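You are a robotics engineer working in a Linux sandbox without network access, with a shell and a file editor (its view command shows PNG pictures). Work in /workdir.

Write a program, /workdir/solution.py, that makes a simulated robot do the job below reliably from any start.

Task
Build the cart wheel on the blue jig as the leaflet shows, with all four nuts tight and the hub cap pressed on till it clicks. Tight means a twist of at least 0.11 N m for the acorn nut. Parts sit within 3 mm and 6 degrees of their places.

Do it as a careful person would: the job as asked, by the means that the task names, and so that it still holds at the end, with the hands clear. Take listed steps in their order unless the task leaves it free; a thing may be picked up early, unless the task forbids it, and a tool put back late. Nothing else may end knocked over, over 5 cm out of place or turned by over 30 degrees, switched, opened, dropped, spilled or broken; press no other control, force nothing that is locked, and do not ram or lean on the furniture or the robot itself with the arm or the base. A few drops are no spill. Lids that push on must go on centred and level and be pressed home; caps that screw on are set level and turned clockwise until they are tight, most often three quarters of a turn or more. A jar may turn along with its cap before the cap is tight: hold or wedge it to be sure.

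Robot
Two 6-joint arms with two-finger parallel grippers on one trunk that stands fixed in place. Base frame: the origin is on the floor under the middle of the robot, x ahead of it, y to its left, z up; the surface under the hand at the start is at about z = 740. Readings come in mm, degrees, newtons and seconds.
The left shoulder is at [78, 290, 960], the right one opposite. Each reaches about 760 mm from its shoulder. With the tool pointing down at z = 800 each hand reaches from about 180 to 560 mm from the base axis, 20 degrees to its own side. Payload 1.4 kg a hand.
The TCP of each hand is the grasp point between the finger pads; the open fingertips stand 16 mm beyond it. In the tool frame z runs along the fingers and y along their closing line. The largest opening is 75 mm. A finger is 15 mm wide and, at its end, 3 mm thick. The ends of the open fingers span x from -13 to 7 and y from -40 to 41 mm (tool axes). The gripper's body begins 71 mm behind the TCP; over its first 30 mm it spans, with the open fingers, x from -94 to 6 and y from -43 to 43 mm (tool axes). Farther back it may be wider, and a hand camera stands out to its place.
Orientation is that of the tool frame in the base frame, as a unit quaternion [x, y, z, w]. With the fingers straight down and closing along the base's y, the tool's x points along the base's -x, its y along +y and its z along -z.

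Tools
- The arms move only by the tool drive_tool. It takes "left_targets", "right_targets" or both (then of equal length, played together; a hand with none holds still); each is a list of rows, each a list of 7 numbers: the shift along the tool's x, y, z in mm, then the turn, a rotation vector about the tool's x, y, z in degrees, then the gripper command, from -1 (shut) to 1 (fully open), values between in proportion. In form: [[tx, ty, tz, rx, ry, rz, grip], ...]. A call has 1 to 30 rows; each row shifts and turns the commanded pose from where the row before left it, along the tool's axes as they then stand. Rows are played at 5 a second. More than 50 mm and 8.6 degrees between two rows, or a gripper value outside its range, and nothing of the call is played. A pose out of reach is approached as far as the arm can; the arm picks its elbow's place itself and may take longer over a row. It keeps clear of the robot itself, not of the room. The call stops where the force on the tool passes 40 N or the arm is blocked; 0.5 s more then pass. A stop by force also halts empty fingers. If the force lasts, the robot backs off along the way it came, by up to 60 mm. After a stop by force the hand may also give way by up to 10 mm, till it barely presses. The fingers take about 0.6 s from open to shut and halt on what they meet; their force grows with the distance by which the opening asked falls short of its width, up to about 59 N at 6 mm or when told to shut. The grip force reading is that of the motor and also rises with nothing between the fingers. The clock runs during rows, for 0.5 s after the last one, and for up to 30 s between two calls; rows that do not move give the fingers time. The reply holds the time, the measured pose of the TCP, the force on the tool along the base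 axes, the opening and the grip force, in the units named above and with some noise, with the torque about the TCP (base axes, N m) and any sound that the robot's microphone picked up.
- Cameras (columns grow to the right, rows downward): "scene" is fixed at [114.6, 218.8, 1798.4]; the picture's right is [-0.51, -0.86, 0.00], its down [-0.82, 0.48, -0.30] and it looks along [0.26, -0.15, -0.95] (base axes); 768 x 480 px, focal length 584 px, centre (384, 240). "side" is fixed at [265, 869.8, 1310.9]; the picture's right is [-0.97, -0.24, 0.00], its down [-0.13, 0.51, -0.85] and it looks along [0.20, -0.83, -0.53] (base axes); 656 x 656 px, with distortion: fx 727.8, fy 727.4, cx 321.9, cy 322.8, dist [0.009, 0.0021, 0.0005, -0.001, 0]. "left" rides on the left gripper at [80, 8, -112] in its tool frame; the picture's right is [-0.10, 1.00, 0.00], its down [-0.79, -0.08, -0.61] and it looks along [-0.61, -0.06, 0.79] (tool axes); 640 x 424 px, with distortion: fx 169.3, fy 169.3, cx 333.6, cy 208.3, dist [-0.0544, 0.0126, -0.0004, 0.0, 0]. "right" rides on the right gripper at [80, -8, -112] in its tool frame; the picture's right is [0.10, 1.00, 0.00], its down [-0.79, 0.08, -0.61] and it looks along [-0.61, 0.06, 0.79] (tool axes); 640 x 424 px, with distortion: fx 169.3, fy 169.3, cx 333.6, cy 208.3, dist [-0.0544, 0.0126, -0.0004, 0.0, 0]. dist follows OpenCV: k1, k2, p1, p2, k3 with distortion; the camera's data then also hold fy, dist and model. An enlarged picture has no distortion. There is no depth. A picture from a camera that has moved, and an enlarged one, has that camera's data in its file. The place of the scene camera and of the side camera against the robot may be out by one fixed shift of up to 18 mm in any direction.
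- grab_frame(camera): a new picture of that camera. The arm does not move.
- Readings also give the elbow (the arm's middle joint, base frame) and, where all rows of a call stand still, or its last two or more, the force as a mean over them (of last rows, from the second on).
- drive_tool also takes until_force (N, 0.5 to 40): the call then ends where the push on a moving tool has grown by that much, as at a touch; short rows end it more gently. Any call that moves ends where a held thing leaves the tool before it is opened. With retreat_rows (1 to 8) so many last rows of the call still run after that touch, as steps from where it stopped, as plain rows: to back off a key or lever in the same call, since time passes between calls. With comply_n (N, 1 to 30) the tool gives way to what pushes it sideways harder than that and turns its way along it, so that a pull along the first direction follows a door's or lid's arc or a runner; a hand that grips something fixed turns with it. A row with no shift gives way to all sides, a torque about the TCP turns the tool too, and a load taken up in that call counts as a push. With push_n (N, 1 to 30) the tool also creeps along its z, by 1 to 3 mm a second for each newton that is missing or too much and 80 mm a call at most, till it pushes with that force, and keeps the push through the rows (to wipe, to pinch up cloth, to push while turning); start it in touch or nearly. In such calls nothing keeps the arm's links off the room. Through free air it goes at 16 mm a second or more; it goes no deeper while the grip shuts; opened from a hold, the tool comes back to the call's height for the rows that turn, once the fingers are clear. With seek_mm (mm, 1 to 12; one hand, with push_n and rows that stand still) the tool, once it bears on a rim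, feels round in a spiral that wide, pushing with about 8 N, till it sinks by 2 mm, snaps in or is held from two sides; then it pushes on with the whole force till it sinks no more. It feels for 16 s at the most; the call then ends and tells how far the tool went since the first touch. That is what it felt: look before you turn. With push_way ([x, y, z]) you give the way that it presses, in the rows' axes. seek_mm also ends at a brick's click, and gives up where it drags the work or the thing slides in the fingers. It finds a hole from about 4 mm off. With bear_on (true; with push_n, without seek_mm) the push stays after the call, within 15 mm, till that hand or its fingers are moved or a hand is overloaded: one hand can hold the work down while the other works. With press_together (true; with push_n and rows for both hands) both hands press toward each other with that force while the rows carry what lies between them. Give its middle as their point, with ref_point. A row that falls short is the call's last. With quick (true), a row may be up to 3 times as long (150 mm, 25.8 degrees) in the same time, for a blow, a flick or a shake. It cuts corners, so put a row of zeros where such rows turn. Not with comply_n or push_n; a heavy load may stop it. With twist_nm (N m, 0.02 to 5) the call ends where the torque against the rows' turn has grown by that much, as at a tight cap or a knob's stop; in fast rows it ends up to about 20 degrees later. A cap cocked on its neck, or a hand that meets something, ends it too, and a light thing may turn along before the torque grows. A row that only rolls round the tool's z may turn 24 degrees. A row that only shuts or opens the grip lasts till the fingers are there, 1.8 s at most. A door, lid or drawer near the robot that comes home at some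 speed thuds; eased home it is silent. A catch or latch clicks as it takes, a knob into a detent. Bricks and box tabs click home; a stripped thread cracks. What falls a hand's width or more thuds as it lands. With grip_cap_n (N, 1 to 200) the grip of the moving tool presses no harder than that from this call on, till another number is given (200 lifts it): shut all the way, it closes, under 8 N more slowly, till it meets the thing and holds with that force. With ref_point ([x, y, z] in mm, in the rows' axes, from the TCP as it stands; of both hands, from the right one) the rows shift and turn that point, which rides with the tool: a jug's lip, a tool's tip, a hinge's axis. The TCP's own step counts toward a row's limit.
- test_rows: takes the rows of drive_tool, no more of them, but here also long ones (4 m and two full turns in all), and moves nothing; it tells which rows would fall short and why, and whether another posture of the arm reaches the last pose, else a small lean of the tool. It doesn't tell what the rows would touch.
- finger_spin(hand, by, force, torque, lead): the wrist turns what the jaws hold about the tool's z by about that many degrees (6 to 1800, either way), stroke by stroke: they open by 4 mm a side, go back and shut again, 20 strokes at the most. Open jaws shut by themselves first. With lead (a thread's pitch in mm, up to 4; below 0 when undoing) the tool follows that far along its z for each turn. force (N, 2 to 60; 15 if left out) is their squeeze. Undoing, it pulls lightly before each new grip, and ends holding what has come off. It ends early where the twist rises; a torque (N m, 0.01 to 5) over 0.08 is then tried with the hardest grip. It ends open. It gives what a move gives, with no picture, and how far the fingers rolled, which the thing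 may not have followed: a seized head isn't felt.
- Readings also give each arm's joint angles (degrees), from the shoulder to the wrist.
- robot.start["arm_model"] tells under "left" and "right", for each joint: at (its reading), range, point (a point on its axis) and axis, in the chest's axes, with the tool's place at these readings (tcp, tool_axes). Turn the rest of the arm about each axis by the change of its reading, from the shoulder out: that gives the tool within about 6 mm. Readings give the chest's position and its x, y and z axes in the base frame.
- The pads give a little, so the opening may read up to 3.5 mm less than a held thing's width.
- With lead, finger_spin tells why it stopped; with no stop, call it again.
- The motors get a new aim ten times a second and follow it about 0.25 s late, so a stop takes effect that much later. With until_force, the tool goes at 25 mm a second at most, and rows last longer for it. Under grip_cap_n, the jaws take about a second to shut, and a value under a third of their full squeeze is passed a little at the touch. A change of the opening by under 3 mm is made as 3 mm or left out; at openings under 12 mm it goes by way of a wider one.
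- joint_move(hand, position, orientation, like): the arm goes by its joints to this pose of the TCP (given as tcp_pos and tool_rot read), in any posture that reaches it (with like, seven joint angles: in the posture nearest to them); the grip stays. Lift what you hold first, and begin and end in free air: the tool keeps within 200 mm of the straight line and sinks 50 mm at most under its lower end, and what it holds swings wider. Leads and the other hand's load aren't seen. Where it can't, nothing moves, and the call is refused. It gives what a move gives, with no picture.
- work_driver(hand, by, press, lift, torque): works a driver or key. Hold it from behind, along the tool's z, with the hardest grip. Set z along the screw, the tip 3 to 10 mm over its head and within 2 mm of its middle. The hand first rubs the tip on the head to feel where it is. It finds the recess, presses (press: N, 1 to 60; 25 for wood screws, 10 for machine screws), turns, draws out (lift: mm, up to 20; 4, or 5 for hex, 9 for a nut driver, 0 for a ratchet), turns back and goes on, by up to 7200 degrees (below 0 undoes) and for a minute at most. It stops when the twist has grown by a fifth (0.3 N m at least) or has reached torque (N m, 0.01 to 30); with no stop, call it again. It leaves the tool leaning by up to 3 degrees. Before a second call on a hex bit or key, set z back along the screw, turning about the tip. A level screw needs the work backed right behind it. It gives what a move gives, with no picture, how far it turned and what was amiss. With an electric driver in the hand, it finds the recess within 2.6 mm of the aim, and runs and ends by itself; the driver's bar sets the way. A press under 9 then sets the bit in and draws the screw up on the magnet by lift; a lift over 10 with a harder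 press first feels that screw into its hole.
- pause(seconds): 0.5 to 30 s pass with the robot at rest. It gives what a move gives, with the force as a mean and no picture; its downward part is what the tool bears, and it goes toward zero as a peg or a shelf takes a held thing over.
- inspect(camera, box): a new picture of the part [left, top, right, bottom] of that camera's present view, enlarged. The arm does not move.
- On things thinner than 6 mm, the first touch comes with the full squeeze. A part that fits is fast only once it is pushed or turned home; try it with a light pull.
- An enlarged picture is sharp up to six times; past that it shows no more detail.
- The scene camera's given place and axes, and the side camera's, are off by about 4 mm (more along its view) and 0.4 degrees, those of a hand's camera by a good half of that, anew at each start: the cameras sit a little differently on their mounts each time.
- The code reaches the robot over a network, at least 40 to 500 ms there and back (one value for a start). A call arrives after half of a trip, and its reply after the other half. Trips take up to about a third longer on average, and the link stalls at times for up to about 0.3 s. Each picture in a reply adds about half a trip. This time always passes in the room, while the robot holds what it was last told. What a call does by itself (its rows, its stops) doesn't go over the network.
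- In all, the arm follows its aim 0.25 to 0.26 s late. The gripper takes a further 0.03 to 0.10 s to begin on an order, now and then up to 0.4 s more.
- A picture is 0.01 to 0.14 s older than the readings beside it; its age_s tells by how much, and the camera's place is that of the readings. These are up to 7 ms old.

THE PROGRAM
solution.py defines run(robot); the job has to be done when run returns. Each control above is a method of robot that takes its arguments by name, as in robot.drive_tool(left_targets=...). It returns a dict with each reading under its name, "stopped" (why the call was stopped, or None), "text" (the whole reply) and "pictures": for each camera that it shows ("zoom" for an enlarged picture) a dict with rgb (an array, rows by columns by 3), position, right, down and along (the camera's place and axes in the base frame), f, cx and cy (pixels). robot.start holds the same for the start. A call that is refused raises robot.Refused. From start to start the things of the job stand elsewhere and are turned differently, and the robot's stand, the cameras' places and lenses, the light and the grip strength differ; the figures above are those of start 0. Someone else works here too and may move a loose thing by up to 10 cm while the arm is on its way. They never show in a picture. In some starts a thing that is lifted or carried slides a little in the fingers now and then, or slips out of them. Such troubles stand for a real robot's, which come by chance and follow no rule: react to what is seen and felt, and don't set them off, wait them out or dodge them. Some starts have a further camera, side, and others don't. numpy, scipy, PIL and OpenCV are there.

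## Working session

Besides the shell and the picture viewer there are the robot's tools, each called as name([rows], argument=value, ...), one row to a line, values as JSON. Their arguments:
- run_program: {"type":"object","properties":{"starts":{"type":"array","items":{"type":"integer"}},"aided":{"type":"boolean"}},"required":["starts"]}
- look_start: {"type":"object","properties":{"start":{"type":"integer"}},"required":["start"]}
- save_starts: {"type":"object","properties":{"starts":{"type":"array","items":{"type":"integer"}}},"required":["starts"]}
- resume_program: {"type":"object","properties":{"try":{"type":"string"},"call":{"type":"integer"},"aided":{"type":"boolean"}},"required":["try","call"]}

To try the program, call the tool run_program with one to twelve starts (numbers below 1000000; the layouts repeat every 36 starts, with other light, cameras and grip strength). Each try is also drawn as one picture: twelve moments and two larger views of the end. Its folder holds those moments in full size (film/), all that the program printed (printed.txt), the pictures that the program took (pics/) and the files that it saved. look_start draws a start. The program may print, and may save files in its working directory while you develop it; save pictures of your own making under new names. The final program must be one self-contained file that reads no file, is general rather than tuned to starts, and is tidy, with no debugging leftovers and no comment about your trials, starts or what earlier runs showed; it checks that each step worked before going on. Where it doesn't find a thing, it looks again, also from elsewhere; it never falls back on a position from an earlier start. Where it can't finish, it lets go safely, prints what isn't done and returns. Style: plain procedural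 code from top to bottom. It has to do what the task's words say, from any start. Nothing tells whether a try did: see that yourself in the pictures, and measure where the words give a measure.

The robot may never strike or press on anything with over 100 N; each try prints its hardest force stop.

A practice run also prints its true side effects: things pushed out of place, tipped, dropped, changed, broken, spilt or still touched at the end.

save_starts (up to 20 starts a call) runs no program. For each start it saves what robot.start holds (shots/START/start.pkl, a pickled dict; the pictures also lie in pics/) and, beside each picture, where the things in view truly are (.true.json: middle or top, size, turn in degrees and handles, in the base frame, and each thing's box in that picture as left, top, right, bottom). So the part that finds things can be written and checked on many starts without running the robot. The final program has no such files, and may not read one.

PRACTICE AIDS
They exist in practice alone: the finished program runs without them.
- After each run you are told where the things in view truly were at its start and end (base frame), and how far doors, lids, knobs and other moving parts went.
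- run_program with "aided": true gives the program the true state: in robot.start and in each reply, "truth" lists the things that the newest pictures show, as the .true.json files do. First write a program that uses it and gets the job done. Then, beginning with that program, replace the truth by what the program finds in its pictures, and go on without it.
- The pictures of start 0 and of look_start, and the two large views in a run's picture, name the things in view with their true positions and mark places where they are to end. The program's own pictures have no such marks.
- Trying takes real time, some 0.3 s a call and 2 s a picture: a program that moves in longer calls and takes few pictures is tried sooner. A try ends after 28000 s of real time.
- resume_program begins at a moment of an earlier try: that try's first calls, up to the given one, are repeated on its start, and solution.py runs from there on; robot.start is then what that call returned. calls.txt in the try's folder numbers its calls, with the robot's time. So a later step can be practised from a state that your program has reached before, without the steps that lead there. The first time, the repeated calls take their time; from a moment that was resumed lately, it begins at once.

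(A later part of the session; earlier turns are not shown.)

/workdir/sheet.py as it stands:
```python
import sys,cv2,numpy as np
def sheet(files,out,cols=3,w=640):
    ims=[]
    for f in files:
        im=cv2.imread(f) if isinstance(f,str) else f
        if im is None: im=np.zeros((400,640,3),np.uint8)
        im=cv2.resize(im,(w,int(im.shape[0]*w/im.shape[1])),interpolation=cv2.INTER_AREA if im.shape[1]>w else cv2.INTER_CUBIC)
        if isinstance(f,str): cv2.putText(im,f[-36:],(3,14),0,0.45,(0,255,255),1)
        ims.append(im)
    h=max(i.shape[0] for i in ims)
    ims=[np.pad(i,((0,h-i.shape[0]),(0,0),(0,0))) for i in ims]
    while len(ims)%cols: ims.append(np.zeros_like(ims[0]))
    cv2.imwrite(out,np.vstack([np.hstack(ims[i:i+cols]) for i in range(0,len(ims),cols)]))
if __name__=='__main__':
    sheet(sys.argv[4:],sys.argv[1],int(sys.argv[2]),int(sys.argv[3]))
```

```bash
cd /workdir; ls runs/004_start1; cut -c1-200 runs/004_start1/printed.txt | head -80
```

```text
calls.txt
film
film.png
log.pkl
pics
printed.txt
solution.py
zero 0.9 cmd [ 244.3  476.4 1029.5] meas-cmd [0.1 0.  0. ] rot [0. 0. 0.] F [0.3, 0.2, 0.1] q [-37.3, 4.1, 0.0, 89.1, 86.3, 90.9, -36.6] None []
time: 0.9
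left_tcp_pos: [244.4, 476.4, 1029.5]
left_tool_rot: [-0.006, 1.0, 0.009, -0.001]
left_wrist_force: [0.3, 0.2, 0.1]
left_mean force: [-0.14, -0.09, 0.35]
left_moment: [-0.01, -0.01, 0.02]
left_grip_width: 75.0
left_grasp_force: 0.0
left_joint angles: [-37.3, 4.1, 0.0, 89.1, 86.3, 90.9, -36.6]
left_elbow: [90.9, 323.2, 1223.1]
right_tcp_pos: [312.3, -112.8, 984.5]
right_tool_rot: [-0.006, 1.0, 0.004, -0.004]
right_wrist_force: [-0.6, 0.6, -0.1]
right_mean force: [-0.03, -0.14, -0.08]
right_moment: [0.0, 0.0, 0.03]
right_grip_width: 75.0
right_grasp_force: 0.0
right_joint angles: [32.0, 17.4, 0.0, 83.5, 79.1, 89.4, 31.4]
right_elbow: [143.9, -247.0, 1211.9]
left joints allow a turn about the tool's z of: [80.0, -160.0]
chest position: [0.0, 0.0, 960.1]
chest axes: [[1.0, 0.0, 0.0], [0.0, 1.0, 0.0], [0.0, 0.0, 1.0]]
dict_keys(['stopped', 'text', 'time', 'left_tcp_pos', 'left_tool_rot', 'left_wrist_force', 'left_mean force', 'left_moment', 'left_grip_width', 'left_grasp_force', 'left_joint angles', 'left_elbow', '
zero 1.7 cmd [ 244.3  476.4 1029.5] meas-cmd [0.1 0.  0. ] rot [0. 0. 0.] F [0.1, 0.2, -0.4] q [-37.3, 4.1, 0.0, 89.1, 86.3, 90.9, -36.6] None []
zero 2.5 cmd [ 244.3  476.4 1029.5] meas-cmd [0.1 0.  0. ] rot [0. 0. 0.] F [0.3, -0.7, -0.5] q [-37.3, 4.1, 0.0, 89.1, 86.3, 90.9, -36.6] None []
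over 6.4 cmd [500.  50. 900.] meas-cmd [-29.9  55.2  18.8] rot [-1.03 -1.83 -0.57] F [-6.9, 4.5, -2.3] q [23.2, 56.1, 0.0, 35.6, 86.3, 89.8, 22.7] None []
zero 7.2 cmd [500.  50. 900.] meas-cmd [-33.2  56.3  20.8] rot [-0.69 -1.15 -0.23] F [-7.1, 4.1, -2.6] q [23.2, 56.1, 0.0, 35.1, 87.5, 89.8, 23.0] None []
zero 9.0 cmd [500.  50. 900.] meas-cmd [-33.2  56.2  20.8] rot [-0.69 -1.15 -0.23] F [-7.3, 4.4, -2.2] q [23.2, 56.1, 0.0, 35.1, 87.5, 89.8, 23.0] None []
ax0 1 9.9 cmd [501.  50. 900.] meas-cmd [-34.   56.1  20.8] rot [-0.69 -1.15 -0.23] F [-4.4, 2.3, -1.1] q [23.2, 56.1, 0.0, 35.1, 87.5, 89.8, 23.0] None []
ax0 1 10.7 cmd [502.  50. 900.] meas-cmd [-34.   55.7  21.7] rot [-0.8  -1.26 -0.23] F [-8.1, 2.5, -1.9] q [23.2, 56.5, 0.0, 34.2, 87.8, 89.8, 23.0] None []
ax0 1 11.5 cmd [503.  50. 900.] meas-cmd [-35.2  55.8  22.7] rot [-0.8  -1.15 -0.23] F [-7.2, 2.9, -2.9] q [23.2, 56.5, 0.0, 34.0, 88.1, 89.8, 23.0] None []
ax0 1 12.4 cmd [504.  50. 900.] meas-cmd [-35.8  55.8  22.4] rot [-0.69 -1.26 -0.23] F [2.0, -1.1, 1.2] q [23.2, 56.5, 0.0, 34.0, 88.0, 89.8, 23.0] None []
ax0 1 13.2 cmd [505.  50. 900.] meas-cmd [-36.9  55.9  22.2] rot [-0.69 -1.26 -0.23] F [2.3, -0.5, 1.9] q [23.2, 56.5, 0.0, 34.1, 88.0, 89.8, 23.0] None []
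ax0 1 14.0 cmd [506.  50. 900.] meas-cmd [-38.2  56.1  21.9] rot [-0.69 -1.26 -0.23] F [1.6, -0.4, 1.3] q [23.2, 56.5, 0.0, 34.1, 87.9, 89.8, 23.0] None []
ax0 1 14.9 cmd [507.  50. 900.] meas-cmd [-39.1  56.5  21.8] rot [-0.69 -1.26 -0.11] F [-2.4, 0.9, -0.9] q [23.1, 56.5, 0.0, 34.1, 88.0, 89.9, 23.0] None []
ax0 1 15.7 cmd [508.  50. 900.] meas-cmd [-40.1  56.5  21.7] rot [-0.69 -1.26 -0.11] F [-2.6, 0.4, -1.2] q [23.1, 56.5, 0.0, 34.1, 88.0, 89.9, 23.0] None []
ax0 -1 16.5 cmd [507.  50. 900.] meas-cmd [-39.1  56.5  21.7] rot [-0.69 -1.26 -0.11] F [-2.9, 1.0, -1.0] q [23.1, 56.5, 0.0, 34.1, 88.0, 89.9, 23.0] None []
ax0 -1 17.4 cmd [506.  50. 900.] meas-cmd [-38.4  56.5  21.3] rot [-0.69 -1.26 -0.11] F [2.5, -0.1, 1.9] q [23.2, 56.5, 0.0, 34.2, 87.9, 89.9, 23.0] None []
ax0 -1 18.2 cmd [505.  50. 900.] meas-cmd [-37.5  56.4  21.3] rot [-0.69 -1.26 -0.11] F [2.9, -1.9, 1.5] q [23.2, 56.5, 0.0, 34.2, 87.9, 89.9, 23.0] None []
ax0 -1 19.0 cmd [504.  50. 900.] meas-cmd [-38.8  57.2  16.5] rot [-0.34 -0.34 -0.23] F [4.4, -2.0, 1.6] q [23.2, 56.5, 0.0, 35.5, 87.5, 89.9, 23.0] None []
ax0 -1 20.0 cmd [503.  50. 900.] meas-cmd [-40.1  58.2   9.4] rot [ 0.11  0.46 -0.23] F [5.0, -2.1, 0.7] q [23.2, 56.5, 0.0, 37.4, 86.6, 89.9, 23.0] None []
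ax0 -1 20.8 cmd [502.  50. 900.] meas-cmd [-40.1  58.2   6.2] rot [ 0.23  0.8  -0.23] F [7.4, -2.1, 1.1] q [23.2, 56.4, 0.0, 38.2, 86.2, 89.9, 23.1] None []
ax0 -1 21.6 cmd [501.  50. 900.] meas-cmd [-39.2  58.1   5.2] rot [ 0.23  0.8  -0.23] F [6.7, -3.1, 1.6] q [23.2, 56.4, 0.0, 38.5, 86.0, 89.9, 23.1] None []
ax0 -1 22.5 cmd [500.  50. 900.] meas-cmd [-40.3  59.2   2.7] rot [ 0.46  1.38 -0.23] F [9.1, -3.0, 1.1] q [23.3, 56.2, 0.0, 39.6, 85.6, 89.9, 23.1] None []
ax1 1 23.3 cmd [500.  51. 900.] meas-cmd [-39.8  57.8   3.5] rot [ 0.34  1.26 -0.23] F [8.9, -3.0, 1.5] q [23.3, 56.1, 0.0, 39.6, 85.5, 89.9, 23.1] None []
ax1 1 24.1 cmd [500.  52. 900.] meas-cmd [-39.7  56.9   3.5] rot [ 0.34  1.15 -0.23] F [8.3, -3.3, 1.1] q [23.2, 56.1, 0.0, 39.6, 85.5, 89.9, 23.1] None []
ax1 1 25.0 cmd [500.  53. 900.] meas-cmd [-39.5  56.3   3.5] rot [ 0.34  1.15 -0.11] F [8.9, -4.1, 1.9] q [23.2, 56.0, 0.0, 39.7, 85.5, 89.9, 23.1] None []
ax1 1 25.8 cmd [500.  54. 900.] meas-cmd [-40.5  56.    3.5] rot [ 0.34  1.26 -0.11] F [7.9, -3.9, 0.9] q [23.1, 55.6, 0.0, 40.5, 85.2, 89.9, 23.1] None []
ax1 1 26.7 cmd [500.  55. 900.] meas-cmd [-39.7  55.8   3.4] rot [0.34 1.15 0.  ] F [6.7, -2.0, 1.1] q [23.0, 55.6, 0.0, 40.5, 85.0, 89.9, 23.0] None []
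ax1 1 27.8 cmd [500.  56. 900.] meas-cmd [-40.5  55.6   3.4] rot [0.34 1.15 0.  ] F [5.4, -2.6, 1.4] q [23.0, 55.3, 0.0, 41.1, 84.9, 89.8, 23.0] None []
ax1 1 28.6 cmd [500.  57. 900.] meas-cmd [-40.3  54.8   3.4] rot [0.34 1.15 0.  ] F [9.1, -3.5, 1.5] q [22.9, 55.2, 0.0, 41.2, 84.8, 89.8, 23.0] None []
ax1 1 29.4 cmd [500.  58. 900.] meas-cmd [-40.2  53.8   3.4] rot [0.34 1.15 0.  ] F [8.5, -3.0, 0.6] q [22.9, 55.2, 0.0, 41.2, 84.7, 89.8, 23.0] None []
ax1 -1 30.3 cmd [500.  57. 900.] meas-cmd [-40.2  54.8   3.5] rot [0.34 1.15 0.11] F [8.4, -3.3, 1.3] q [22.9, 55.2, 0.0, 41.2, 84.7, 89.8, 23.0] None []
ax1 -1 31.2 cmd [500.  56. 900.] meas-cmd [-41.   56.1   3.8] rot [0.34 1.15 0.11] F [5.6, -2.5, 1.0] q [22.9, 54.9, 0.0, 41.7, 84.6, 89.8, 23.0] None []
ax1 -1 32.0 cmd [500.  55. 900.] meas-cmd [-41.1  56.8   3.8] rot [0.34 1.15 0.  ] F [2.4, -0.9, -1.4] q [23.0, 54.9, 0.0, 41.7, 84.6, 89.8, 23.0] None []
ax1 -1 32.9 cmd [500.  54. 900.] meas-cmd [-41.2  57.7   3.9] rot [0.34 1.15 0.  ] F [3.4, -0.9, -0.4] q [23.0, 54.9, 0.0, 41.7, 84.6, 89.8, 23.0] None []
ax1 -1 33.7 cmd [500.  53. 900.] meas-cmd [-41.5  58.3   4. ] rot [0.34 1.15 0.  ] F [-1.7, 0.5, -1.0] q [23.0, 54.9, 0.0, 41.6, 84.7, 89.8, 23.0] None []
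ax1 -1 34.7 cmd [500.  52. 900.] meas-cmd [-40.6  58.1   5.4] rot [ 0.23  0.92 -0.11] F [-2.9, 1.3, -1.9] q [23.1, 54.9, 0.0, 41.2, 84.7, 89.8, 23.0] None []
ax1 -1 35.8 cmd [500.  51. 900.] meas-cmd [-40.7  58.7   5.6] rot [ 0.23  0.8  -0.23] F [-2.5, 1.2, -1.1] q [23.2, 54.9, 0.0, 41.2, 84.7, 89.8, 23.0] None []
ax1 -1 36.7 cmd [500.  50. 900.] meas-cmd [-38.2  58.4   8.4] rot [-0.11  0.23 -0.23] F [-4.6, 2.5, -1.9] q [23.2, 54.9, 0.0, 40.4, 84.8, 89.8, 23.0] None []
ax2 1 37.5 cmd [500.  50. 901.] meas-cmd [-38.3  58.3   7.5] rot [-0.11  0.23 -0.23] F [-3.8, 2.2, -1.5] q [23.2, 54.9, 0.0, 40.4, 84.8, 89.8, 23.0] None []
ax2 1 38.4 cmd [500.  50. 902.] meas-cmd [-37.6  58.    8.3] rot [-0.23 -0.11 -0.23] F [-3.3, 1.8, -2.5] q [23.2, 54.9, 0.0, 39.9, 85.0, 89.8, 23.0] None []
ax2 1 39.2 cmd [500.  50. 903.] meas-cmd [-38.   58.1   7.5] rot [-0.23  0.   -0.23] F [-2.9, 1.7, -1.8] q [23.2, 54.9, 0.0, 39.9, 85.1, 89.8, 23.0] None []
ax2 1 40.0 cmd [500.  50. 904.] meas-cmd [-38.3  58.2   8.2] rot [-0.23 -0.11 -0.23] F [-4.4, 1.8, -1.9] q [23.2, 54.9, 0.0, 39.5, 85.4, 89.8, 23.0] None []
ax2 1 40.9 cmd [500.  50. 905.] meas-cmd [-38.2  58.4   8.5] rot [-0.23  0.   -0.23] F [-5.5, 2.3, -2.7] q [23.2, 54.9, 0.0, 39.2, 85.7, 89.8, 23.0] None []
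ax2 1 41.7 cmd [500.  50. 906.] meas-cmd [-37.4  57.8  10.2] rot [-0.34 -0.34 -0.23] F [-3.3, 1.0, -2.5] q [23.2, 54.9, 0.0, 38.5, 86.0, 89.8, 23.0] None []
ax2 1 42.5 cmd [500.  50. 907.] meas-cmd [-38.   58.    9.7] rot [-0.34 -0.34 -0.23] F [-4.5, 1.9, -2.6] q [23.2, 54.9, 0.0, 38.4, 86.3, 89.8, 23.0] None []
ax2 1 43.4 cmd [500.  50. 908.] meas-cmd [-37.4  57.4  11.5] rot [-0.34 -0.46 -0.23] F [-6.5, 2.5, -3.6] q [23.3, 55.0, 0.0, 37.7, 86.7, 89.8, 23.0] None []
ax2 -1 44.3 cmd [500.  50. 907.] meas-cmd [-37.   57.6  12.5] rot [-0.34 -0.57 -0.23] F [-1.4, 0.1, 0.1] q [23.2, 54.9, 0.0, 37.7, 86.7, 89.8, 23.0] None []
ax2 -1 45.1 cmd [500.  50. 906.] meas-cmd [-37.   57.3  13.5] rot [-0.34 -0.57 -0.23] F [-1.5, 0.4, 0.0] q [23.3, 54.9, 0.0, 37.7, 86.6, 89.8, 23.0] None []
ax2 -1 45.9 cmd [500.  50. 905.] meas-cmd [-36.7  57.6  14.5] rot [-0.46 -0.57 -0.23] F [0.4, -1.2, -0.6] q [23.2, 54.9, 0.0, 37.7, 86.6, 89.8, 23.0] None []
ax2 -1 46.7 cmd [500.  50. 904.] meas-cmd [-36.7  57.2  15.4] rot [-0.46 -0.69 -0.23] F [3.9, -0.7, 0.7] q [23.3, 54.9, 0.0, 37.7, 86.5, 89.8, 23.0] None []
ax2 -1 47.6 cmd [500.  50. 903.] meas-cmd [-37.   57.3  16.1] rot [-0.34 -0.57 -0.23] F [4.7, -1.1, 2.3] q [23.3, 54.9, 0.0, 37.8, 86.5, 89.8, 23.1] None []
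ax2 -1 48.4 cmd [500.  50. 902.] meas-cmd [-38.3  57.6  14.5] rot [-0.34 -0.23 -0.23] F [5.1, -1.9, 0.7] q [23.3, 54.9, 0.0, 38.4, 86.3, 89.8, 23.1] None []
ax2 -1 49.3 cmd [500.  50. 901.] meas-cmd [-38.   57.5  15.3] rot [-0.34 -0.34 -0.23] F [4.8, -1.8, 1.7] q [23.3, 54.9, 0.0, 38.5, 86.2, 89.8, 23.1] None []
ax2 -1 50.1 cmd [500.  50. 900.] meas-cmd [-37.8  57.7  15.3] rot [-0.34 -0.23 -0.23] F [5.4, -1.7, 1.5] q [23.3, 54.9, 0.0, 38.8, 86.0, 89.8, 23.1] None []
pause 52.7 cmd [500.  50. 900.] meas-cmd [-37.9  57.6  15.2] rot [-0.34 -0.23 -0.23] F [4.8, -1.5, 1.7] q [23.3, 54.9, 0.0, 38.8, 85.9, 89.8, 23.1] None []
time: 52.7
left_tcp_pos: [462.1, 107.6, 915.2]
```

View /workdir/runs/004_start1/film.png

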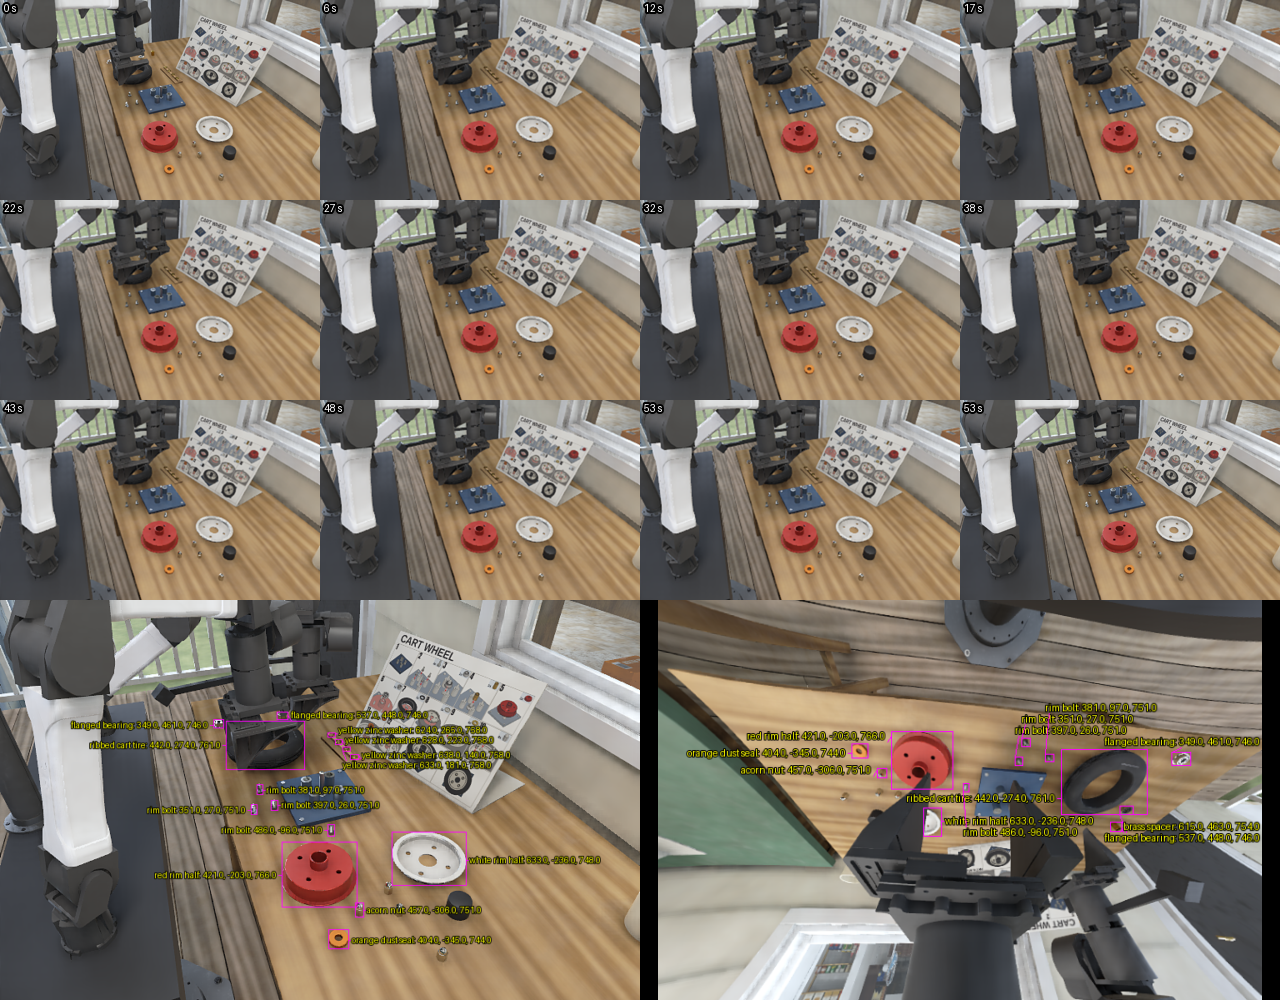

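```bash
cd /workdir; python3 - <<'E'
import pickle,numpy as np,cv2,json
from scipy.spatial.transform import Rotation as Rot
np.set_printoptions(precision=2,suppress=True,linewidth=200)
L=pickle.load(open('runs/004_start1/log.pkl','rb'))
print(L[3][3]['text'][:1500]); print(L[6][3]['text'][-400:])
# zero-config model
for s in [0,1,2,3]:
  d=pickle.load(open(f'shots/{s}/start.pkl','rb'))
  for h in ['left','right']:
    m=d['arm_model'][h]; idx=[0,1,3,4,5,6]
    P=np.array(m['point'])[idx];A=np.array(m['axis'])[idx];at=np.array(m['at'])[idx]
    t=np.array(m['tcp']);X=np.array(m['tool_axes']).T
    for j in range(5,-1,-1):
        R=Rot.from_rotvec(-A[j]/np.linalg.norm(A[j])*at[j],degrees=True).as_matrix()
        P[j+1:]=(P[j+1:]-P[j])@R.T+P[j];A[j+1:]=A[j+1:]@R.T;t=R@(t-P[j])+P[j];X=R@X
    if s<2: print(s,h,P.ravel(),A.ravel(),t,X.ravel())
for s in range(20):
    d=pickle.load(open(f'shots/{s}/start.pkl','rb'))
    c=d['pictures']['scene']; im=c['rgb']
    xs=np.arange(250,800,1.);ys=np.arange(-550,600,1.)
    G=np.stack([*np.meshgrid(xs,ys,indexing='ij'),np.full((len(xs),len(ys)),750.)],-1)-c['position']
    z=G@c['along'];u=G@c['right']/z*c['f']+c['cx'];v=G@c['down']/z*c['f']+c['cy']
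    top=cv2.remap(im,u.astype('f4'),v.astype('f4'),cv2.INTER_LINEAR).astype(float)
    m=((top[...,2]>top[...,0]*1.3)&(top[...,2]>50)).astype('u1')
    m=cv2.morphologyEx(m,cv2.MORPH_OPEN,np.ones((5,5)))
    n,l,st,ce=cv2.connectedComponentsWithStats(m)
    k=1+np.argmax(st[1:,4]); r=cv2.minAreaRect(np.argwhere(l==k).astype('f4'))
    x,y=r[0][0]+250,r[0][1]-550
    print(s,'jig %.0f %.0f'%(x,y),np.round(r[1]),round(r[2]),'dL %.0f dR %.0f'%(np.hypot(x-60,y-300),np.hypot(x-60,y+300)),d['chest position'],'side' in d['pictures'],d['left_tcp_pos'],d['right_tcp_pos'],c['position'])
E
```

```text
time: 6.4
left_tcp_pos: [470.1, 105.2, 918.8]
left_tool_rot: [0.005, 1.0, -0.009, 0.016]
left_wrist_force: [-6.9, 4.5, -2.3]
left_moment: [-0.03, -0.05, -0.07]
left_grip_width: 75.0
left_grasp_force: 0.0
left_joint angles: [23.2, 56.1, 0.0, 35.6, 86.3, 89.8, 22.7]
left_elbow: [280.1, 206.0, 1107.1]
left hand out of reach, approached as far as the arm can: row 16 (row 16: joint 4 at its end (1 is at the shoulder); short by 11.0 mm and 0.0 degrees)
right_tcp_pos: [312.3, -112.8, 984.5]
right_tool_rot: [-0.006, 1.0, 0.004, -0.004]
right_wrist_force: [-0.3, -0.3, 0.0]
right_moment: [0.01, 0.01, 0.01]
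right_grip_width: 75.0
right_grasp_force: 0.1
right_joint angles: [32.0, 17.4, 0.0, 83.5, 79.1, 89.4, 31.4]
right_elbow: [143.9, -247.0, 1211.9]
left joints allow a turn about the tool's z of: [10.0, -90.0]
chest position: [0.0, 0.0, 960.1]
chest axes: [[1.0, -0.0001, 0.0], [0.0001, 1.0, 0.0], [0.0, 0.0, 1.0]]
[-0.006, 1.0, 0.004, -0.004]
right_wrist_force: [-0.5, 0.6, -0.2]
right_moment: [0.0, 0.0, 0.01]
right_grip_width: 75.0
right_grasp_force: 0.1
right_joint angles: [32.0, 17.4, 0.0, 83.5, 79.1, 89.4, 31.4]
right_elbow: [143.9, -247.0, 1211.9]
left joints allow a turn about the tool's z of: [0.0, -90.0]
chest position: [0.0, 0.0, 960.1]
chest axes: [[1.0, 0.0, 0.0], [0.0, 1.0, 0.0], [0.0, 0.0, 1.0]]
0 left [ 60.   300.   -40.9   80.05 299.95   0.    79.98 299.94 263.98  19.95 299.92 508.98 -19.51 299.99 583.05  19.95 264.75 583.09] [ 0.  0. -1. -0.  1.  0. -0.  1.  0. -0.  1. -0. -1. -0.  0. -0.  1. -0.] [ 63.97 133.68 583.  ] [ 1.  0.  0.  0. -0. -1. -0.  1.  0.]
0 right [  60.   -300.    -40.9    80.04 -299.99   -0.     80.   -300.02  264.     19.99 -299.93  509.02  -19.5  -300.02  583.05   20.01 -264.74  583.  ] [ 0.  0.  1. -0.  1.  0. -0.  1.  0. -0.  1.  0.  1.  0. -0.  0.  1. -0.] [  64.04 -133.76  582.99] [ 1. -0.  0. -0. -0.  1. -0. -1. -0.]
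1 left [ 60.   300.   -40.9   79.98 299.99   0.    79.99 299.96 263.96  19.98 299.97 508.93 -19.58 299.99 582.9   19.94 264.66 582.94] [ 0.  0. -1. -0.  1.  0. -0.  1. -0. -0.  1.  0. -1. -0. -0. -0.  1. -0.] [ 63.96 133.69 582.92] [ 1. -0.  0.  0.  0. -1.  0.  1.  0.]
1 right [  60.   -300.    -40.9    79.95 -299.98    0.     79.98 -300.01  264.     19.94 -299.93  508.97  -19.62 -299.98  582.93   19.9  -264.65  583.  ] [ 0.  0.  1.  0.  1.  0.  0.  1.  0.  0.  1.  0.  1. -0.  0. -0.  1. -0.] [  63.94 -133.65  582.95] [ 1.  0. -0.  0. -0.  1.  0. -1. -0.]
0 jig 520 -30 [ 82. 170.] 89 dL 567 dR 533 [0.0, -0.0, 960.1] True [298.6, 144.5, 984.3] [278.8, -438.1, 980.7] [ 114.6  218.8 1798.4]
1 jig 508 46 [178. 174.] 90 dL 515 dR 566 [0.0, 0.0, 960.1] True [244.3, 476.4, 1029.5] [312.3, -112.8, 984.5] [ 216.2 -766.8 1394.9]
2 jig 490 65 [98. 80.] 1 dL 490 dR 565 [-0.2, 0.1, 960.0] True [293.7, 153.8, 984.1] [307.8, -123.4, 984.5] [ 141.   -44.4 1836.4]
3 jig 507 83 [169. 170.] 90 dL 497 dR 589 [-0.2, 0.1, 960.3] True [286.1, 168.9, 1011.8] [278.3, -433.4, 979.9] [ 161.    48.8 1823.2]
4 jig 458 64 [81. 79.] 90 dL 462 dR 539 [0.1, -0.0, 959.9] True [289.6, 166.1, 984.6] [309.7, -120.1, 984.6] [ 711.2   25.1 1826. ]
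5 jig 522 -16 [ 93. 168.] 87 dL 559 dR 542 [0.0, 0.0, 960.0] True [304.3, 138.1, 984.6] [274.0, -439.1, 980.4] [ 124.4  163.3 1807.6]
6 jig 514 43 [116. 168.] 90 dL 522 dR 569 [-0.0, -0.1, 960.1] True [294.2, 161.3, 984.0] [265.9, -71.0, 1018.2] [  18.8  860.4 1265.5]
7 jig 481 81 [52. 92.] 90 dL 475 dR 568 [0.0, -0.1, 959.9] True [297.4, 148.4, 984.0] [264.2, -51.8, 985.1] [ 571.1   67.  1886.6]
8 jig 514 24 [170. 171.] 90 dL 532 dR 558 [-0.0, 0.2, 959.9] True [332.5, 214.4, 982.9] [276.1, -435.8, 979.9] [ 572.    49.  1860.7]
9 jig 480 71 [12. 23.] 90 dL 479 dR 561 [0.2, 0.1, 959.9] True [294.4, 160.8, 1005.2] [275.2, -443.4, 980.8] [ 263.4   25.9 1858.6]
10 jig 484 81 [38. 51.] 90 dL 478 dR 570 [-0.0, 0.1, 960.0] True [300.7, 150.5, 984.7] [262.8, -79.7, 1020.0] [ 289.6   -6.  1848.2]
11 jig 462 69 [90. 83.] 90 dL 463 dR 545 [0.1, 0.0, 960.1] True [301.2, 142.5, 984.4] [311.2, -122.7, 984.6] [ 755.3   73.7 1795.2]
12 jig 531 105 [  9. 115.] 89 dL 509 dR 621 [0.0, -0.2, 959.9] True [334.7, 211.7, 983.8] [277.7, -436.4, 979.6] [ 824.1  705.8 1428.2]
13 jig 514 24 [168. 169.] 90 dL 531 dR 557 [0.1, -0.1, 959.9] True [309.9, 127.8, 984.0] [249.5, -104.3, 1019.3] [ 230.6 -151.3 1854.8]
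14 jig 518 70 [165. 164.] 0 dL 513 dR 589 [-0.0, 0.2, 960.1] True [335.5, 309.1, 985.0] [296.5, -398.6, 983.0] [ 169.1  -11.6 1833.4]
15 jig 514 28 [166. 168.] 90 dL 529 dR 560 [-0.1, 0.0, 960.1] True [288.2, 167.1, 984.1] [276.3, -438.6, 980.2] [  97.9   41.1 1816.1]Traceback (most recent call last):
  File "<stdin>", line 27, in <module>
    return _wrapfunc(a, 'argmax', axis=axis, out=out, **kwds)
    return bound(*args, **kwds)
ValueError: attempt to get argmax of an empty sequence
```

```bash
cd /workdir; mkdir -p dev; cat > dev/kin.py <<'E'
import cv2, numpy as np, json, pickle, time
from scipy.spatial.transform import Rotation as Rot
np.set_printoptions(precision=2,suppress=True,linewidth=200)
SIDE={'left':1,'right':-1}
def rx(a):
    c,s=np.cos(np.radians(a)),np.sin(np.radians(a)); return np.array([[1,0,0],[0,c,-s],[0,s,c]])
def ry(a):
    c,s=np.cos(np.radians(a)),np.sin(np.radians(a)); return np.array([[c,0,s],[0,1,0],[-s,0,c]])
def rz(a):
    c,s=np.cos(np.radians(a)),np.sin(np.radians(a)); return np.array([[c,-s,0],[s,c,0],[0,0,1]])
def pose(R=np.eye(3),p=(0,0,0)):
    T=np.eye(4);T[:3,:3]=R;T[:3,3]=p;return T
inv=np.linalg.inv
def frames(h,q):
    s=SIDE[h]
    steps=[pose(rz(-s*q[0]),(60,300*s,960)),pose(ry(q[1]),(20,0,0)),pose(ry(q[2]),(0,0,264)),pose(ry(q[3]),(-60,0,245)),
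           pose(rx(-s*(q[4]-90)),(0,0,74)),pose(rz(-s*q[5])),pose(p=(44,0,166.3))]
    out=[steps[0]]
    for t in steps[1:]: out.append(out[-1]@t)
    return out
def fk(h,q): return frames(h,q)[-1]
def jac(h,q):
    F=frames(h,q);s=SIDE[h];p=F[-1][:3,3]
    ax=[-s*F[0][:3,2],F[1][:3,1],F[2][:3,1],F[3][:3,1],-s*F[4][:3,0],-s*F[5][:3,2]]
    return np.array([[*np.cross(a,p-f[:3,3]),*a] for a,f in zip(ax,F)]).T
def ik(h,T):
    s=SIDE[h];R=T[:3,:3]
    W=T[:3,3]-R@[44,0,166.3]-[60,300*s,960]
    a=np.degrees(np.arctan2(W[1],W[0])); M=rz(-a)@R
    th=np.degrees(np.arctan2(M[0,2],M[2,2]))%360; u5=-np.degrees(np.arcsin(M[1,2]))
    N=rx(-u5)@ry(-th)@M; u6=np.degrees(np.arctan2(N[1,0],N[0,0]))
    r=np.hypot(W[0],W[1])-20-74*np.sin(np.radians(th)); z=W[2]-74*np.cos(np.radians(th))
    l1,l2=264,np.hypot(60,245); c=(r*r+z*z-l1*l1-l2*l2)/(2*l1*l2)
    if abs(c)>1: return None
    b=np.arccos(c); q2=np.degrees(np.arctan2(r,z)-np.arctan2(l2*np.sin(b),l1+l2*np.cos(b))); q3=np.degrees(b+np.arctan2(60,245))
    return np.array([-s*a,q2,q3,th-q2-q3,90-s*u5,-s*u6])
def down(yaw,tilt): return rz(yaw)@ry(180-tilt)
def azim(h,p): return np.degrees(np.arctan2(p[1]-300*SIDE[h],p[0]-60))
def rd(r,h): return pose(Rot.from_quat(r[h+'_tool_rot']).as_matrix(),r[h+'_tcp_pos'])
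def rq(r,h): return np.array(r[h+'_joint angles'])[[0,1,3,4,5,6]]
def row(A,B,g):
    D=inv(A)@B; return [*map(float,D[:3,3]),*map(float,Rot.from_matrix(D[:3,:3]).as_rotvec(degrees=True)),float(g)]
def between(A,B,n):
    w=Rot.from_matrix(A[:3,:3].T@B[:3,:3]).as_rotvec()
    return [pose(A[:3,:3]@Rot.from_rotvec(w*i/n).as_matrix(),A[:3,3]+(B[:3,3]-A[:3,3])*i/n) for i in range(1,n+1)]
E
cat > dev/basic.py <<'E'
LOG=[];CMD={};GRIP={'left':1,'right':1};RB=[None]
def begin(robot):
    RB[0]=robot
    for h in SIDE: CMD[h]=rd(robot.start,h)
def play(h,Ts,tag='',g=None,**kw):
    if g is not None: GRIP[h]=g
    rows=[];A=CMD[h]
    for T in Ts: rows.append(row(A,T,GRIP[h]));A=T
    t0=time.time()
    for i in range(0,len(rows),30): r=RB[0].drive_tool(**{h+'_targets':rows[i:i+30]},**kw)
    CMD[h]=A
    LOG.append(dict(tag=tag,h=h,cmd=A,r={k:v for k,v in r.items() if k!='pictures'},dt=time.time()-t0))
    for l in r['text'].split('\n'):
        if not l.startswith(('time','left_','right_','chest','left joints','right joints')): print('   >>',tag,l)
    return r
def go(h,T,tag='',step=30,hold=0,**kw):
    d=row(CMD[h],T,0); n=int(max(1,np.ceil(np.linalg.norm(d[:3])/step),np.ceil(np.linalg.norm(d[3:6])/8)))
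    return play(h,between(CMD[h],T,n)+[T]*hold,tag,**kw)
def goq(h,q,tag='',hold=0,**kw):
    q0=ik(h,CMD[h]); n=1
    while True:
        Ts=[fk(h,q0+(q-q0)*i/n) for i in range(n+1)]
        d=np.array([row(a,b,0) for a,b in zip(Ts,Ts[1:])])
        if np.linalg.norm(d[:,:3],axis=1).max()<40 and np.linalg.norm(d[:,3:6],axis=1).max()<8: break
        n+=1
    return play(h,Ts[1:]+[Ts[-1]]*hold,tag,**kw)
def snap(cam,box=None,tag=''):
    t0=time.time()
    r=RB[0].inspect(camera=cam,box=box) if box else RB[0].grab_frame(camera=cam)
    p=r['pictures']['zoom' if box else cam]
    LOG.append(dict(tag=tag,cam=cam,pic=p,dt=time.time()-t0)); return p
def save(): pickle.dump(LOG,open('log.pkl','wb'))
E
cat > dev/e2.py <<'E'
def run(robot):
    begin(robot)
    goq('right',ik('right',pose(down(-20,10),(330,-400,950))))
    h='left'; p=np.array([500,60,860.])
    q0=ik(h,pose(down(azim(h,p),30),p))
    goq(h,q0,'arrive',hold=2)
    seq=np.r_[np.arange(1,11),np.arange(9,-11,-1),np.arange(-9,1)]*0.2
    for d in seq: goq(h,q0+d*np.array([1,1,-1,1,1,1]),'all')
    for j in range(3):
        for d in seq: goq(h,q0+d*np.eye(6)[j],f'j{j}')
    rng=np.random.default_rng(0)
    for k in range(40): goq(h,q0+rng.uniform(-2,2,6),'rand',hold=k%2*2)
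    for i in range(3): snap('left',[240,140,420,260])
    snap('left'); snap('scene')
    save()
E
cat dev/kin.py dev/basic.py dev/e2.py > solution.py
python3 - <<'E'
exec(open('dev/kin.py').read())
d=pickle.load(open('shots/1/start.pkl','rb'))
for h in SIDE: print(fk(h,rq(d,h))-rd(d,h), ik(h,rd(d,h)),rq(d,h))
for dist in [480,520,560,600,640]:
  for t in [0,10,20,30,40]:
    print(dist,t,[ik('left',pose(down(0,t),(60+dist,300,z))) for z in (750,800,860)])
E
```

```text
[[ 0.   -0.    0.    0.14]
 [-0.    0.   -0.    0.  ]
 [-0.   -0.   -0.   -0.16]
 [ 0.    0.    0.    0.  ]] [-37.26   4.05  89.12  86.3   90.89 -36.58] [-37.3   4.1  89.1  86.3  90.8 -36.6]
[[-0.    0.    0.    0.34]
 [ 0.    0.    0.   -0.25]
 [-0.    0.   -0.   -0.04]
 [ 0.    0.    0.    0.  ]] [32.06 17.52 83.36 79.27 89.37 31.37] [32.  17.4 83.5 79.1 89.4 31.4]
480 0 [array([-0.  , 74.81, 37.82, 67.37, 90.  , -0.  ]), array([-0.  , 72.49, 31.08, 76.43, 90.  , -0.  ]), None]
480 10 [array([-0.  , 60.11, 66.34, 43.55, 90.  , -0.  ]), array([-0.  , 55.6 , 63.05, 51.34, 90.  , -0.  ]), array([-0.  , 52.65, 54.72, 62.63, 90.  , -0.  ])]
480 20 [array([-0.  , 51.21, 84.78, 24.01, 90.  , -0.  ]), array([-0.  , 45.74, 82.21, 32.04, 90.  , -0.  ]), array([-0.  , 41.14, 75.91, 42.95, 90.  , -0.  ])]
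480 30 [array([-0.  , 45.3 , 99.48,  5.21, 90.  , -0.  ]), array([-0.  , 38.78, 97.53, 13.69, 90.  , -0.  ]), array([-0. , 32.8, 92.3, 24.9, 90. , -0. ])]
480 40 [array([ -0.  ,  42.17, 111.63, -13.79,  90.  ,  -0.  ]), array([ -0.  ,  34.35, 110.44,  -4.79,  90.  ,  -0.  ]), array([ -0.  ,  26.83, 106.17,   7.  ,  90.  ,  -0.  ])]
520 0 [None, None, None]
520 10 [array([-0.  , 73.27, 40.  , 56.73, 90.  , -0.  ]), array([-0.  , 70.84, 33.46, 65.7 , 90.  , -0.  ]), None]
520 20 [array([-0.  , 59.87, 67.67, 32.47, 90.  , -0.  ]), array([-0.  , 55.2 , 64.63, 40.17, 90.  , -0.  ]), array([-0.  , 51.94, 56.8 , 51.26, 90.  , -0.  ])]
520 30 [array([-0.  , 52.33, 85.48, 12.19, 90.  , -0.  ]), array([-0.  , 46.55, 83.43, 20.02, 90.  , -0.  ]), array([-0.  , 41.5 , 77.8 , 30.69, 90.  , -0.  ])]
520 40 [array([-0.  , 48.11, 99.23, -7.35, 90.  , -0.  ]), array([-0.  , 41.17, 98.05,  0.77, 90.  , -0.  ]), array([-0.  , 34.59, 93.76, 11.65, 90.  , -0.  ])]
560 0 [None, None, None]
560 10 [None, None, None]
560 20 [array([-0.  , 72.43, 42.49, 45.08, 90.  , -0.  ]), array([-0.  , 69.45, 37.  , 53.55, 90.  , -0.  ]), None]
560 30 [array([-0.  , 60.77, 68.54, 20.69, 90.  , -0.  ]), array([-0.  , 55.75, 66.13, 28.12, 90.  , -0.  ]), array([-0.  , 51.93, 59.27, 38.8 , 90.  , -0.  ])]
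560 40 [array([-0.  , 54.91, 85.17, -0.08, 90.  , -0.  ]), array([-0.  , 48.71, 83.93,  7.36, 90.  , -0.  ]), array([-0.  , 43.05, 79.34, 17.61, 90.  , -0.  ])]
600 0 [None, None, None]
600 10 [None, None, None]
600 20 [None, None, None]
600 30 [array([-0.  , 72.91, 44.02, 33.07, 90.  , -0.  ]), array([-0.  , 69.22, 39.91, 40.88, 90.  , -0.  ]), array([-0.  , 70.99, 22.7 , 56.31, 90.  , -0.  ])]
600 40 [array([-0.  , 63.19, 68.13,  8.68, 90.  , -0.  ]), array([-0.  , 57.69, 66.67, 15.64, 90.  , -0.  ]), array([-0.  , 53.14, 61.12, 25.73, 90.  , -0.  ])]
640 0 [None, None, None]
640 10 [None, None, None]
640 20 [None, None, None]
640 30 [None, None, None]
640 40 [array([-0.  , 75.33, 43.25, 21.42, 90.  , -0.  ]), array([-0.  , 70.83, 40.76, 28.41, 90.  , -0.  ]), array([-0.  , 69.91, 28.92, 41.17, 90.  , -0.  ])]
```

run_program(starts=[1])

```text
start 1: the program ran to its end; ended at 185 s after 207 calls; force stops 0; side effects: none; picture: runs/005_start1/film.png
truly, at the start (base frame, mm): red rim half middle [421.0, -203.0, 766.0], turned -92.0 degrees; white rim half middle [633.0, -236.0, 748.0], turned -94.0 degrees; ribbed cart tire middle [442.0, 274.0, 761.0], turned -95.0 degrees; flanged bearing middle [349.0, 461.0, 746.0], turned -104.0 degrees; flanged bearing middle [537.0, 448.0, 746.0], turned -11.0 degrees; brass spacer middle [615.0, 463.0, 754.0], turned -91.0 degrees; orange dust seal middle [404.0, -345.0, 744.0], turned -88.0 degrees; rim bolt middle [397.0, 26.0, 751.0], turned -107.0 degrees; yellow zinc washer middle [624.0, 265.0, 758.0], turned -83.0 degrees; rim bolt middle [351.0, 27.0, 751.0], turned -72.0 degrees; yellow zinc washer middle [628.0, 223.0, 758.0], turned -83.0 degrees; rim bolt middle [381.0, 97.0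, 751.0], turned -79.0 degrees; yellow zinc washer middle [633.0, 181.0, 758.0], turned -83.0 degrees; rim bolt middle [486.0, -96.0, 751.0], turned -93.0 degrees; yellow zinc washer middle [638.0, 140.0, 758.0], turned -83.0 degrees; acorn nut middle [457.0, -306.0, 751.0], turned -21.0 degrees
truly, at the end (base frame, mm): red rim half middle [421.0, -203.0, 766.0], turned -92.0 degrees; white rim half middle [633.0, -236.0, 748.0], turned -94.0 degrees; ribbed cart tire middle [442.0, 274.0, 761.0], turned -95.0 degrees; flanged bearing middle [349.0, 461.0, 746.0], turned -104.0 degrees; flanged bearing middle [537.0, 448.0, 746.0], turned -11.0 degrees; brass spacer middle [615.0, 463.0, 754.0], turned -91.0 degrees; orange dust seal middle [404.0, -345.0, 744.0], turned -88.0 degrees; rim bolt middle [397.0, 26.0, 751.0], turned -107.0 degrees; yellow zinc washer middle [624.0, 265.0, 758.0], turned -83.0 degrees; rim bolt middle [351.0, 27.0, 751.0], turned -72.0 degrees; yellow zinc washer middle [628.0, 223.0, 758.0], turned -83.0 degrees; rim bolt middle [381.0, 97.0, 751.0], turned -79.0 degrees; yellow zinc washer middle [633.0, 181.0, 758.0], turned -83.0 degrees; rim bolt middle [486.0, -96.0, 751.0], turned -93.0 degrees; yellow zinc washer middle [638.0, 140.0, 758.0], turned -83.0 degrees; acorn nut middle [457.0, -306.0, 751.0], turned -21.0 degrees
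```

```bash
cd /workdir; cat runs/005_start1/printed.txt | head; python3 -c "import matplotlib" ; cat > dev/plot.py <<'E'
import cv2,numpy as np
COL=[(200,0,0),(0,0,220),(0,150,0),(180,0,180),(0,140,200),(90,90,90)]
def plot(series,title='',w=520,h=330,lines=True):
    im=np.full((h,w,3),255,np.uint8)
    X=np.concatenate([np.asarray(s[0],float) for s in series]);Y=np.concatenate([np.asarray(s[1],float) for s in series])
    x0,x1,y0,y1=np.nanmin(X),np.nanmax(X)+1e-9,np.nanmin(Y),np.nanmax(Y)+1e-9
    f=lambda x,y:(int(50+(x-x0)/(x1-x0)*(w-60)),int(h-25-(y-y0)/(y1-y0)*(h-45)))
    for t in np.linspace(0,1,5):
        x=x0+t*(x1-x0);y=y0+t*(y1-y0)
        cv2.line(im,f(x,y0),f(x,y1),(225,)*3);cv2.line(im,f(x0,y),f(x1,y),(225,)*3)
        cv2.putText(im,'%.3g'%x,(f(x,y0)[0]-14,h-8),0,.38,0);cv2.putText(im,'%.3g'%y,(2,f(x0,y)[1]+4),0,.38,0)
    for s,c in zip(series,COL*9):
        P=[f(a,b) for a,b in zip(*s) if np.isfinite(a+b)]
        for p in P: cv2.circle(im,p,2,c,-1)
        if lines: cv2.polylines(im,[np.array(P)],False,c,1,cv2.LINE_AA)
    cv2.putText(im,title,(55,14),0,.5,0);return im
def grid(ims,cols,out):
    ims=list(ims)
    while len(ims)%cols: ims.append(np.full_like(ims[0],255))
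    cv2.imwrite(out,np.vstack([np.hstack(ims[i:i+cols]) for i in range(0,len(ims),cols)]))
E
python3 - <<'E'
exec(open('dev/kin.py').read());exec(open('dev/plot.py').read())
L=pickle.load(open('runs/005_start1/log.pkl','rb'))
print([round(l['dt'],2) for l in L[:8]+L[-8:]])
ims=[]
def get(tag):
    S=[l for l in L if l['tag']==tag]
    c=np.array([ik('left',l['cmd']) for l in S]);m=np.array([rq(l['r'],'left') for l in S])
    tau=np.array([jac('left',q).T@np.r_[np.array(l['r']['left_wrist_force'])/1000,l['r']['left_moment']] for l,q in zip(S,m)])
    return c,m,tau
c,m,tau=get('all');c2,m2,tau2=get('rand')
for j in range(6):
    s=[(c[:,j],m[:,j]),(c2[:,j],m2[:,j])][:1]
    if j<3:
        a,b,_=get(f'j{j}');s.append((a[:,j],b[:,j]))
    ims.append(plot(s,f'j{j} cmd vs meas'))
for j in range(6):
    ims.append(plot([(c[:,j]-m[:,j],tau[:,j]),(c2[:,j]-m2[:,j],tau2[:,j])],f'j{j} err vs tau',lines=False))
grid(ims,3,'v/a.png')
for j in range(3):
  print(j); print(np.c_[c2[1:,j]-m2[:-1,j],m2[1:,j]-m2[:-1,j],c2[1:,j]-m2[1:,j]][np.argsort(c2[1:,j]-m2[:-1,j])].T)
E
python3 sheet.py v/b.png 2 768 runs/005_start1/pics/00{1,4,5}*.png
```

```text
[1.44, 2.83, 0.8, 0.46, 0.46, 0.46, 0.46, 0.44, 0.82, 0.56, 0.92, 1.23, 0.79, 0.75, 1.12, 0.84]
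0
[[-3.   -2.93 -2.49 -2.48 -2.25 -2.22 -2.15 -2.03 -1.79 -1.76 -1.73 -1.61 -1.61 -1.38 -0.55 -0.29 -0.1   0.09  0.15  0.25  0.43  0.44  0.55  0.63  0.66  0.75  0.77  0.87  1.14  1.24  1.62  1.62
   1.66  2.01  2.2   2.54  2.62  2.71  3.39]
 [-2.6  -2.6  -2.5  -1.9  -1.9  -1.8  -1.7  -1.6  -1.3  -1.1  -1.3  -1.1  -1.   -0.5  -0.2  -0.2   0.1   0.2   0.    0.    0.1   0.2   0.2   0.1   0.4   0.3   0.4   0.2   0.7   0.8   1.    1.4
   1.2   1.9   2.    2.5   2.5   2.6   3.3 ]
 [-0.4  -0.33  0.01 -0.58 -0.35 -0.42 -0.45 -0.43 -0.49 -0.66 -0.43 -0.51 -0.61 -0.88 -0.35 -0.09 -0.2  -0.11  0.15  0.25  0.33  0.24  0.35  0.53  0.26  0.45  0.37  0.67  0.44  0.44  0.62  0.22
   0.46  0.11  0.2   0.04  0.12  0.11  0.09]]
1
[[-2.26 -2.24 -2.01 -1.88 -1.71 -1.63 -1.52 -1.16 -1.14 -1.12 -1.06 -1.04 -0.9  -0.67 -0.63 -0.58 -0.57 -0.57 -0.38 -0.36 -0.28 -0.23 -0.21 -0.16 -0.1   0.31  0.52  0.63  1.    1.08  1.12  1.12
   1.31  1.37  1.39  1.4   1.45  1.64  1.85]
 [-0.1  -0.1   0.   -0.1  -0.1  -0.1  -0.2  -0.1   0.    0.   -0.1   0.    0.    0.    0.    0.    0.    0.    0.    0.    0.    0.    0.    0.1   0.1   0.    0.    0.    0.1   0.    0.1   0.1
   0.1   0.1   0.1   0.    0.1   0.1   0.5 ]
 [-2.16 -2.14 -2.01 -1.78 -1.61 -1.53 -1.32 -1.06 -1.14 -1.12 -0.96 -1.04 -0.9  -0.67 -0.63 -0.58 -0.57 -0.57 -0.38 -0.36 -0.28 -0.23 -0.21 -0.26 -0.2   0.31  0.52  0.63  0.9   1.08  1.02  1.02
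   1.21  1.27  1.29  1.4   1.35  1.54  1.35]]
2
[[-2.79 -2.55 -2.48 -2.45 -2.4  -2.18 -2.08 -2.03 -1.47 -1.28 -1.17 -1.08 -0.87 -0.83 -0.74 -0.4   0.11  0.22  0.33  0.4   0.41  0.6   0.73  0.86  0.86  0.9   0.92  0.93  1.37  1.47  1.47  1.62
   1.89  2.19  2.31  2.41  2.42  2.45  2.88]
 [-1.7  -2.3  -0.6  -1.3  -1.4  -1.3  -0.8  -0.6  -1.3  -0.5  -0.2  -0.1  -0.3  -0.1   0.    0.    0.   -0.1   0.1   0.1   0.    0.   -0.1   0.    0.   -0.3   0.1   0.2   0.6   0.6   0.7   1.2
   1.3   1.1   1.8   1.6   1.2   1.4   1.7 ]
 [-1.09 -0.25 -1.88 -1.15 -1.   -0.88 -1.28 -1.43 -0.17 -0.78 -0.97 -0.98 -0.57 -0.73 -0.74 -0.4   0.11  0.32  0.23  0.3   0.41  0.6   0.83  0.86  0.86  1.2   0.82  0.73  0.77  0.87  0.77  0.42
   0.59  1.09  0.51  0.81  1.22  1.05  1.18]]Traceback (most recent call last):
  File "<string>", line 1, in <module>
    import matplotlib
ModuleNotFoundError: No module named 'matplotlib'
[ WARN:0@0.011] global loadsave.cpp:275 findDecoder imread_('runs/005_start1/pics/001*.png'): can't open/read file: check file path/integrity
[ WARN:0@0.051] global loadsave.cpp:275 findDecoder imread_('runs/005_start1/pics/004*.png'): can't open/read file: check file path/integrity
[ WARN:0@0.052] global loadsave.cpp:275 findDecoder imread_('runs/005_start1/pics/005*.png'): can't open/read file: check file path/integrity
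```

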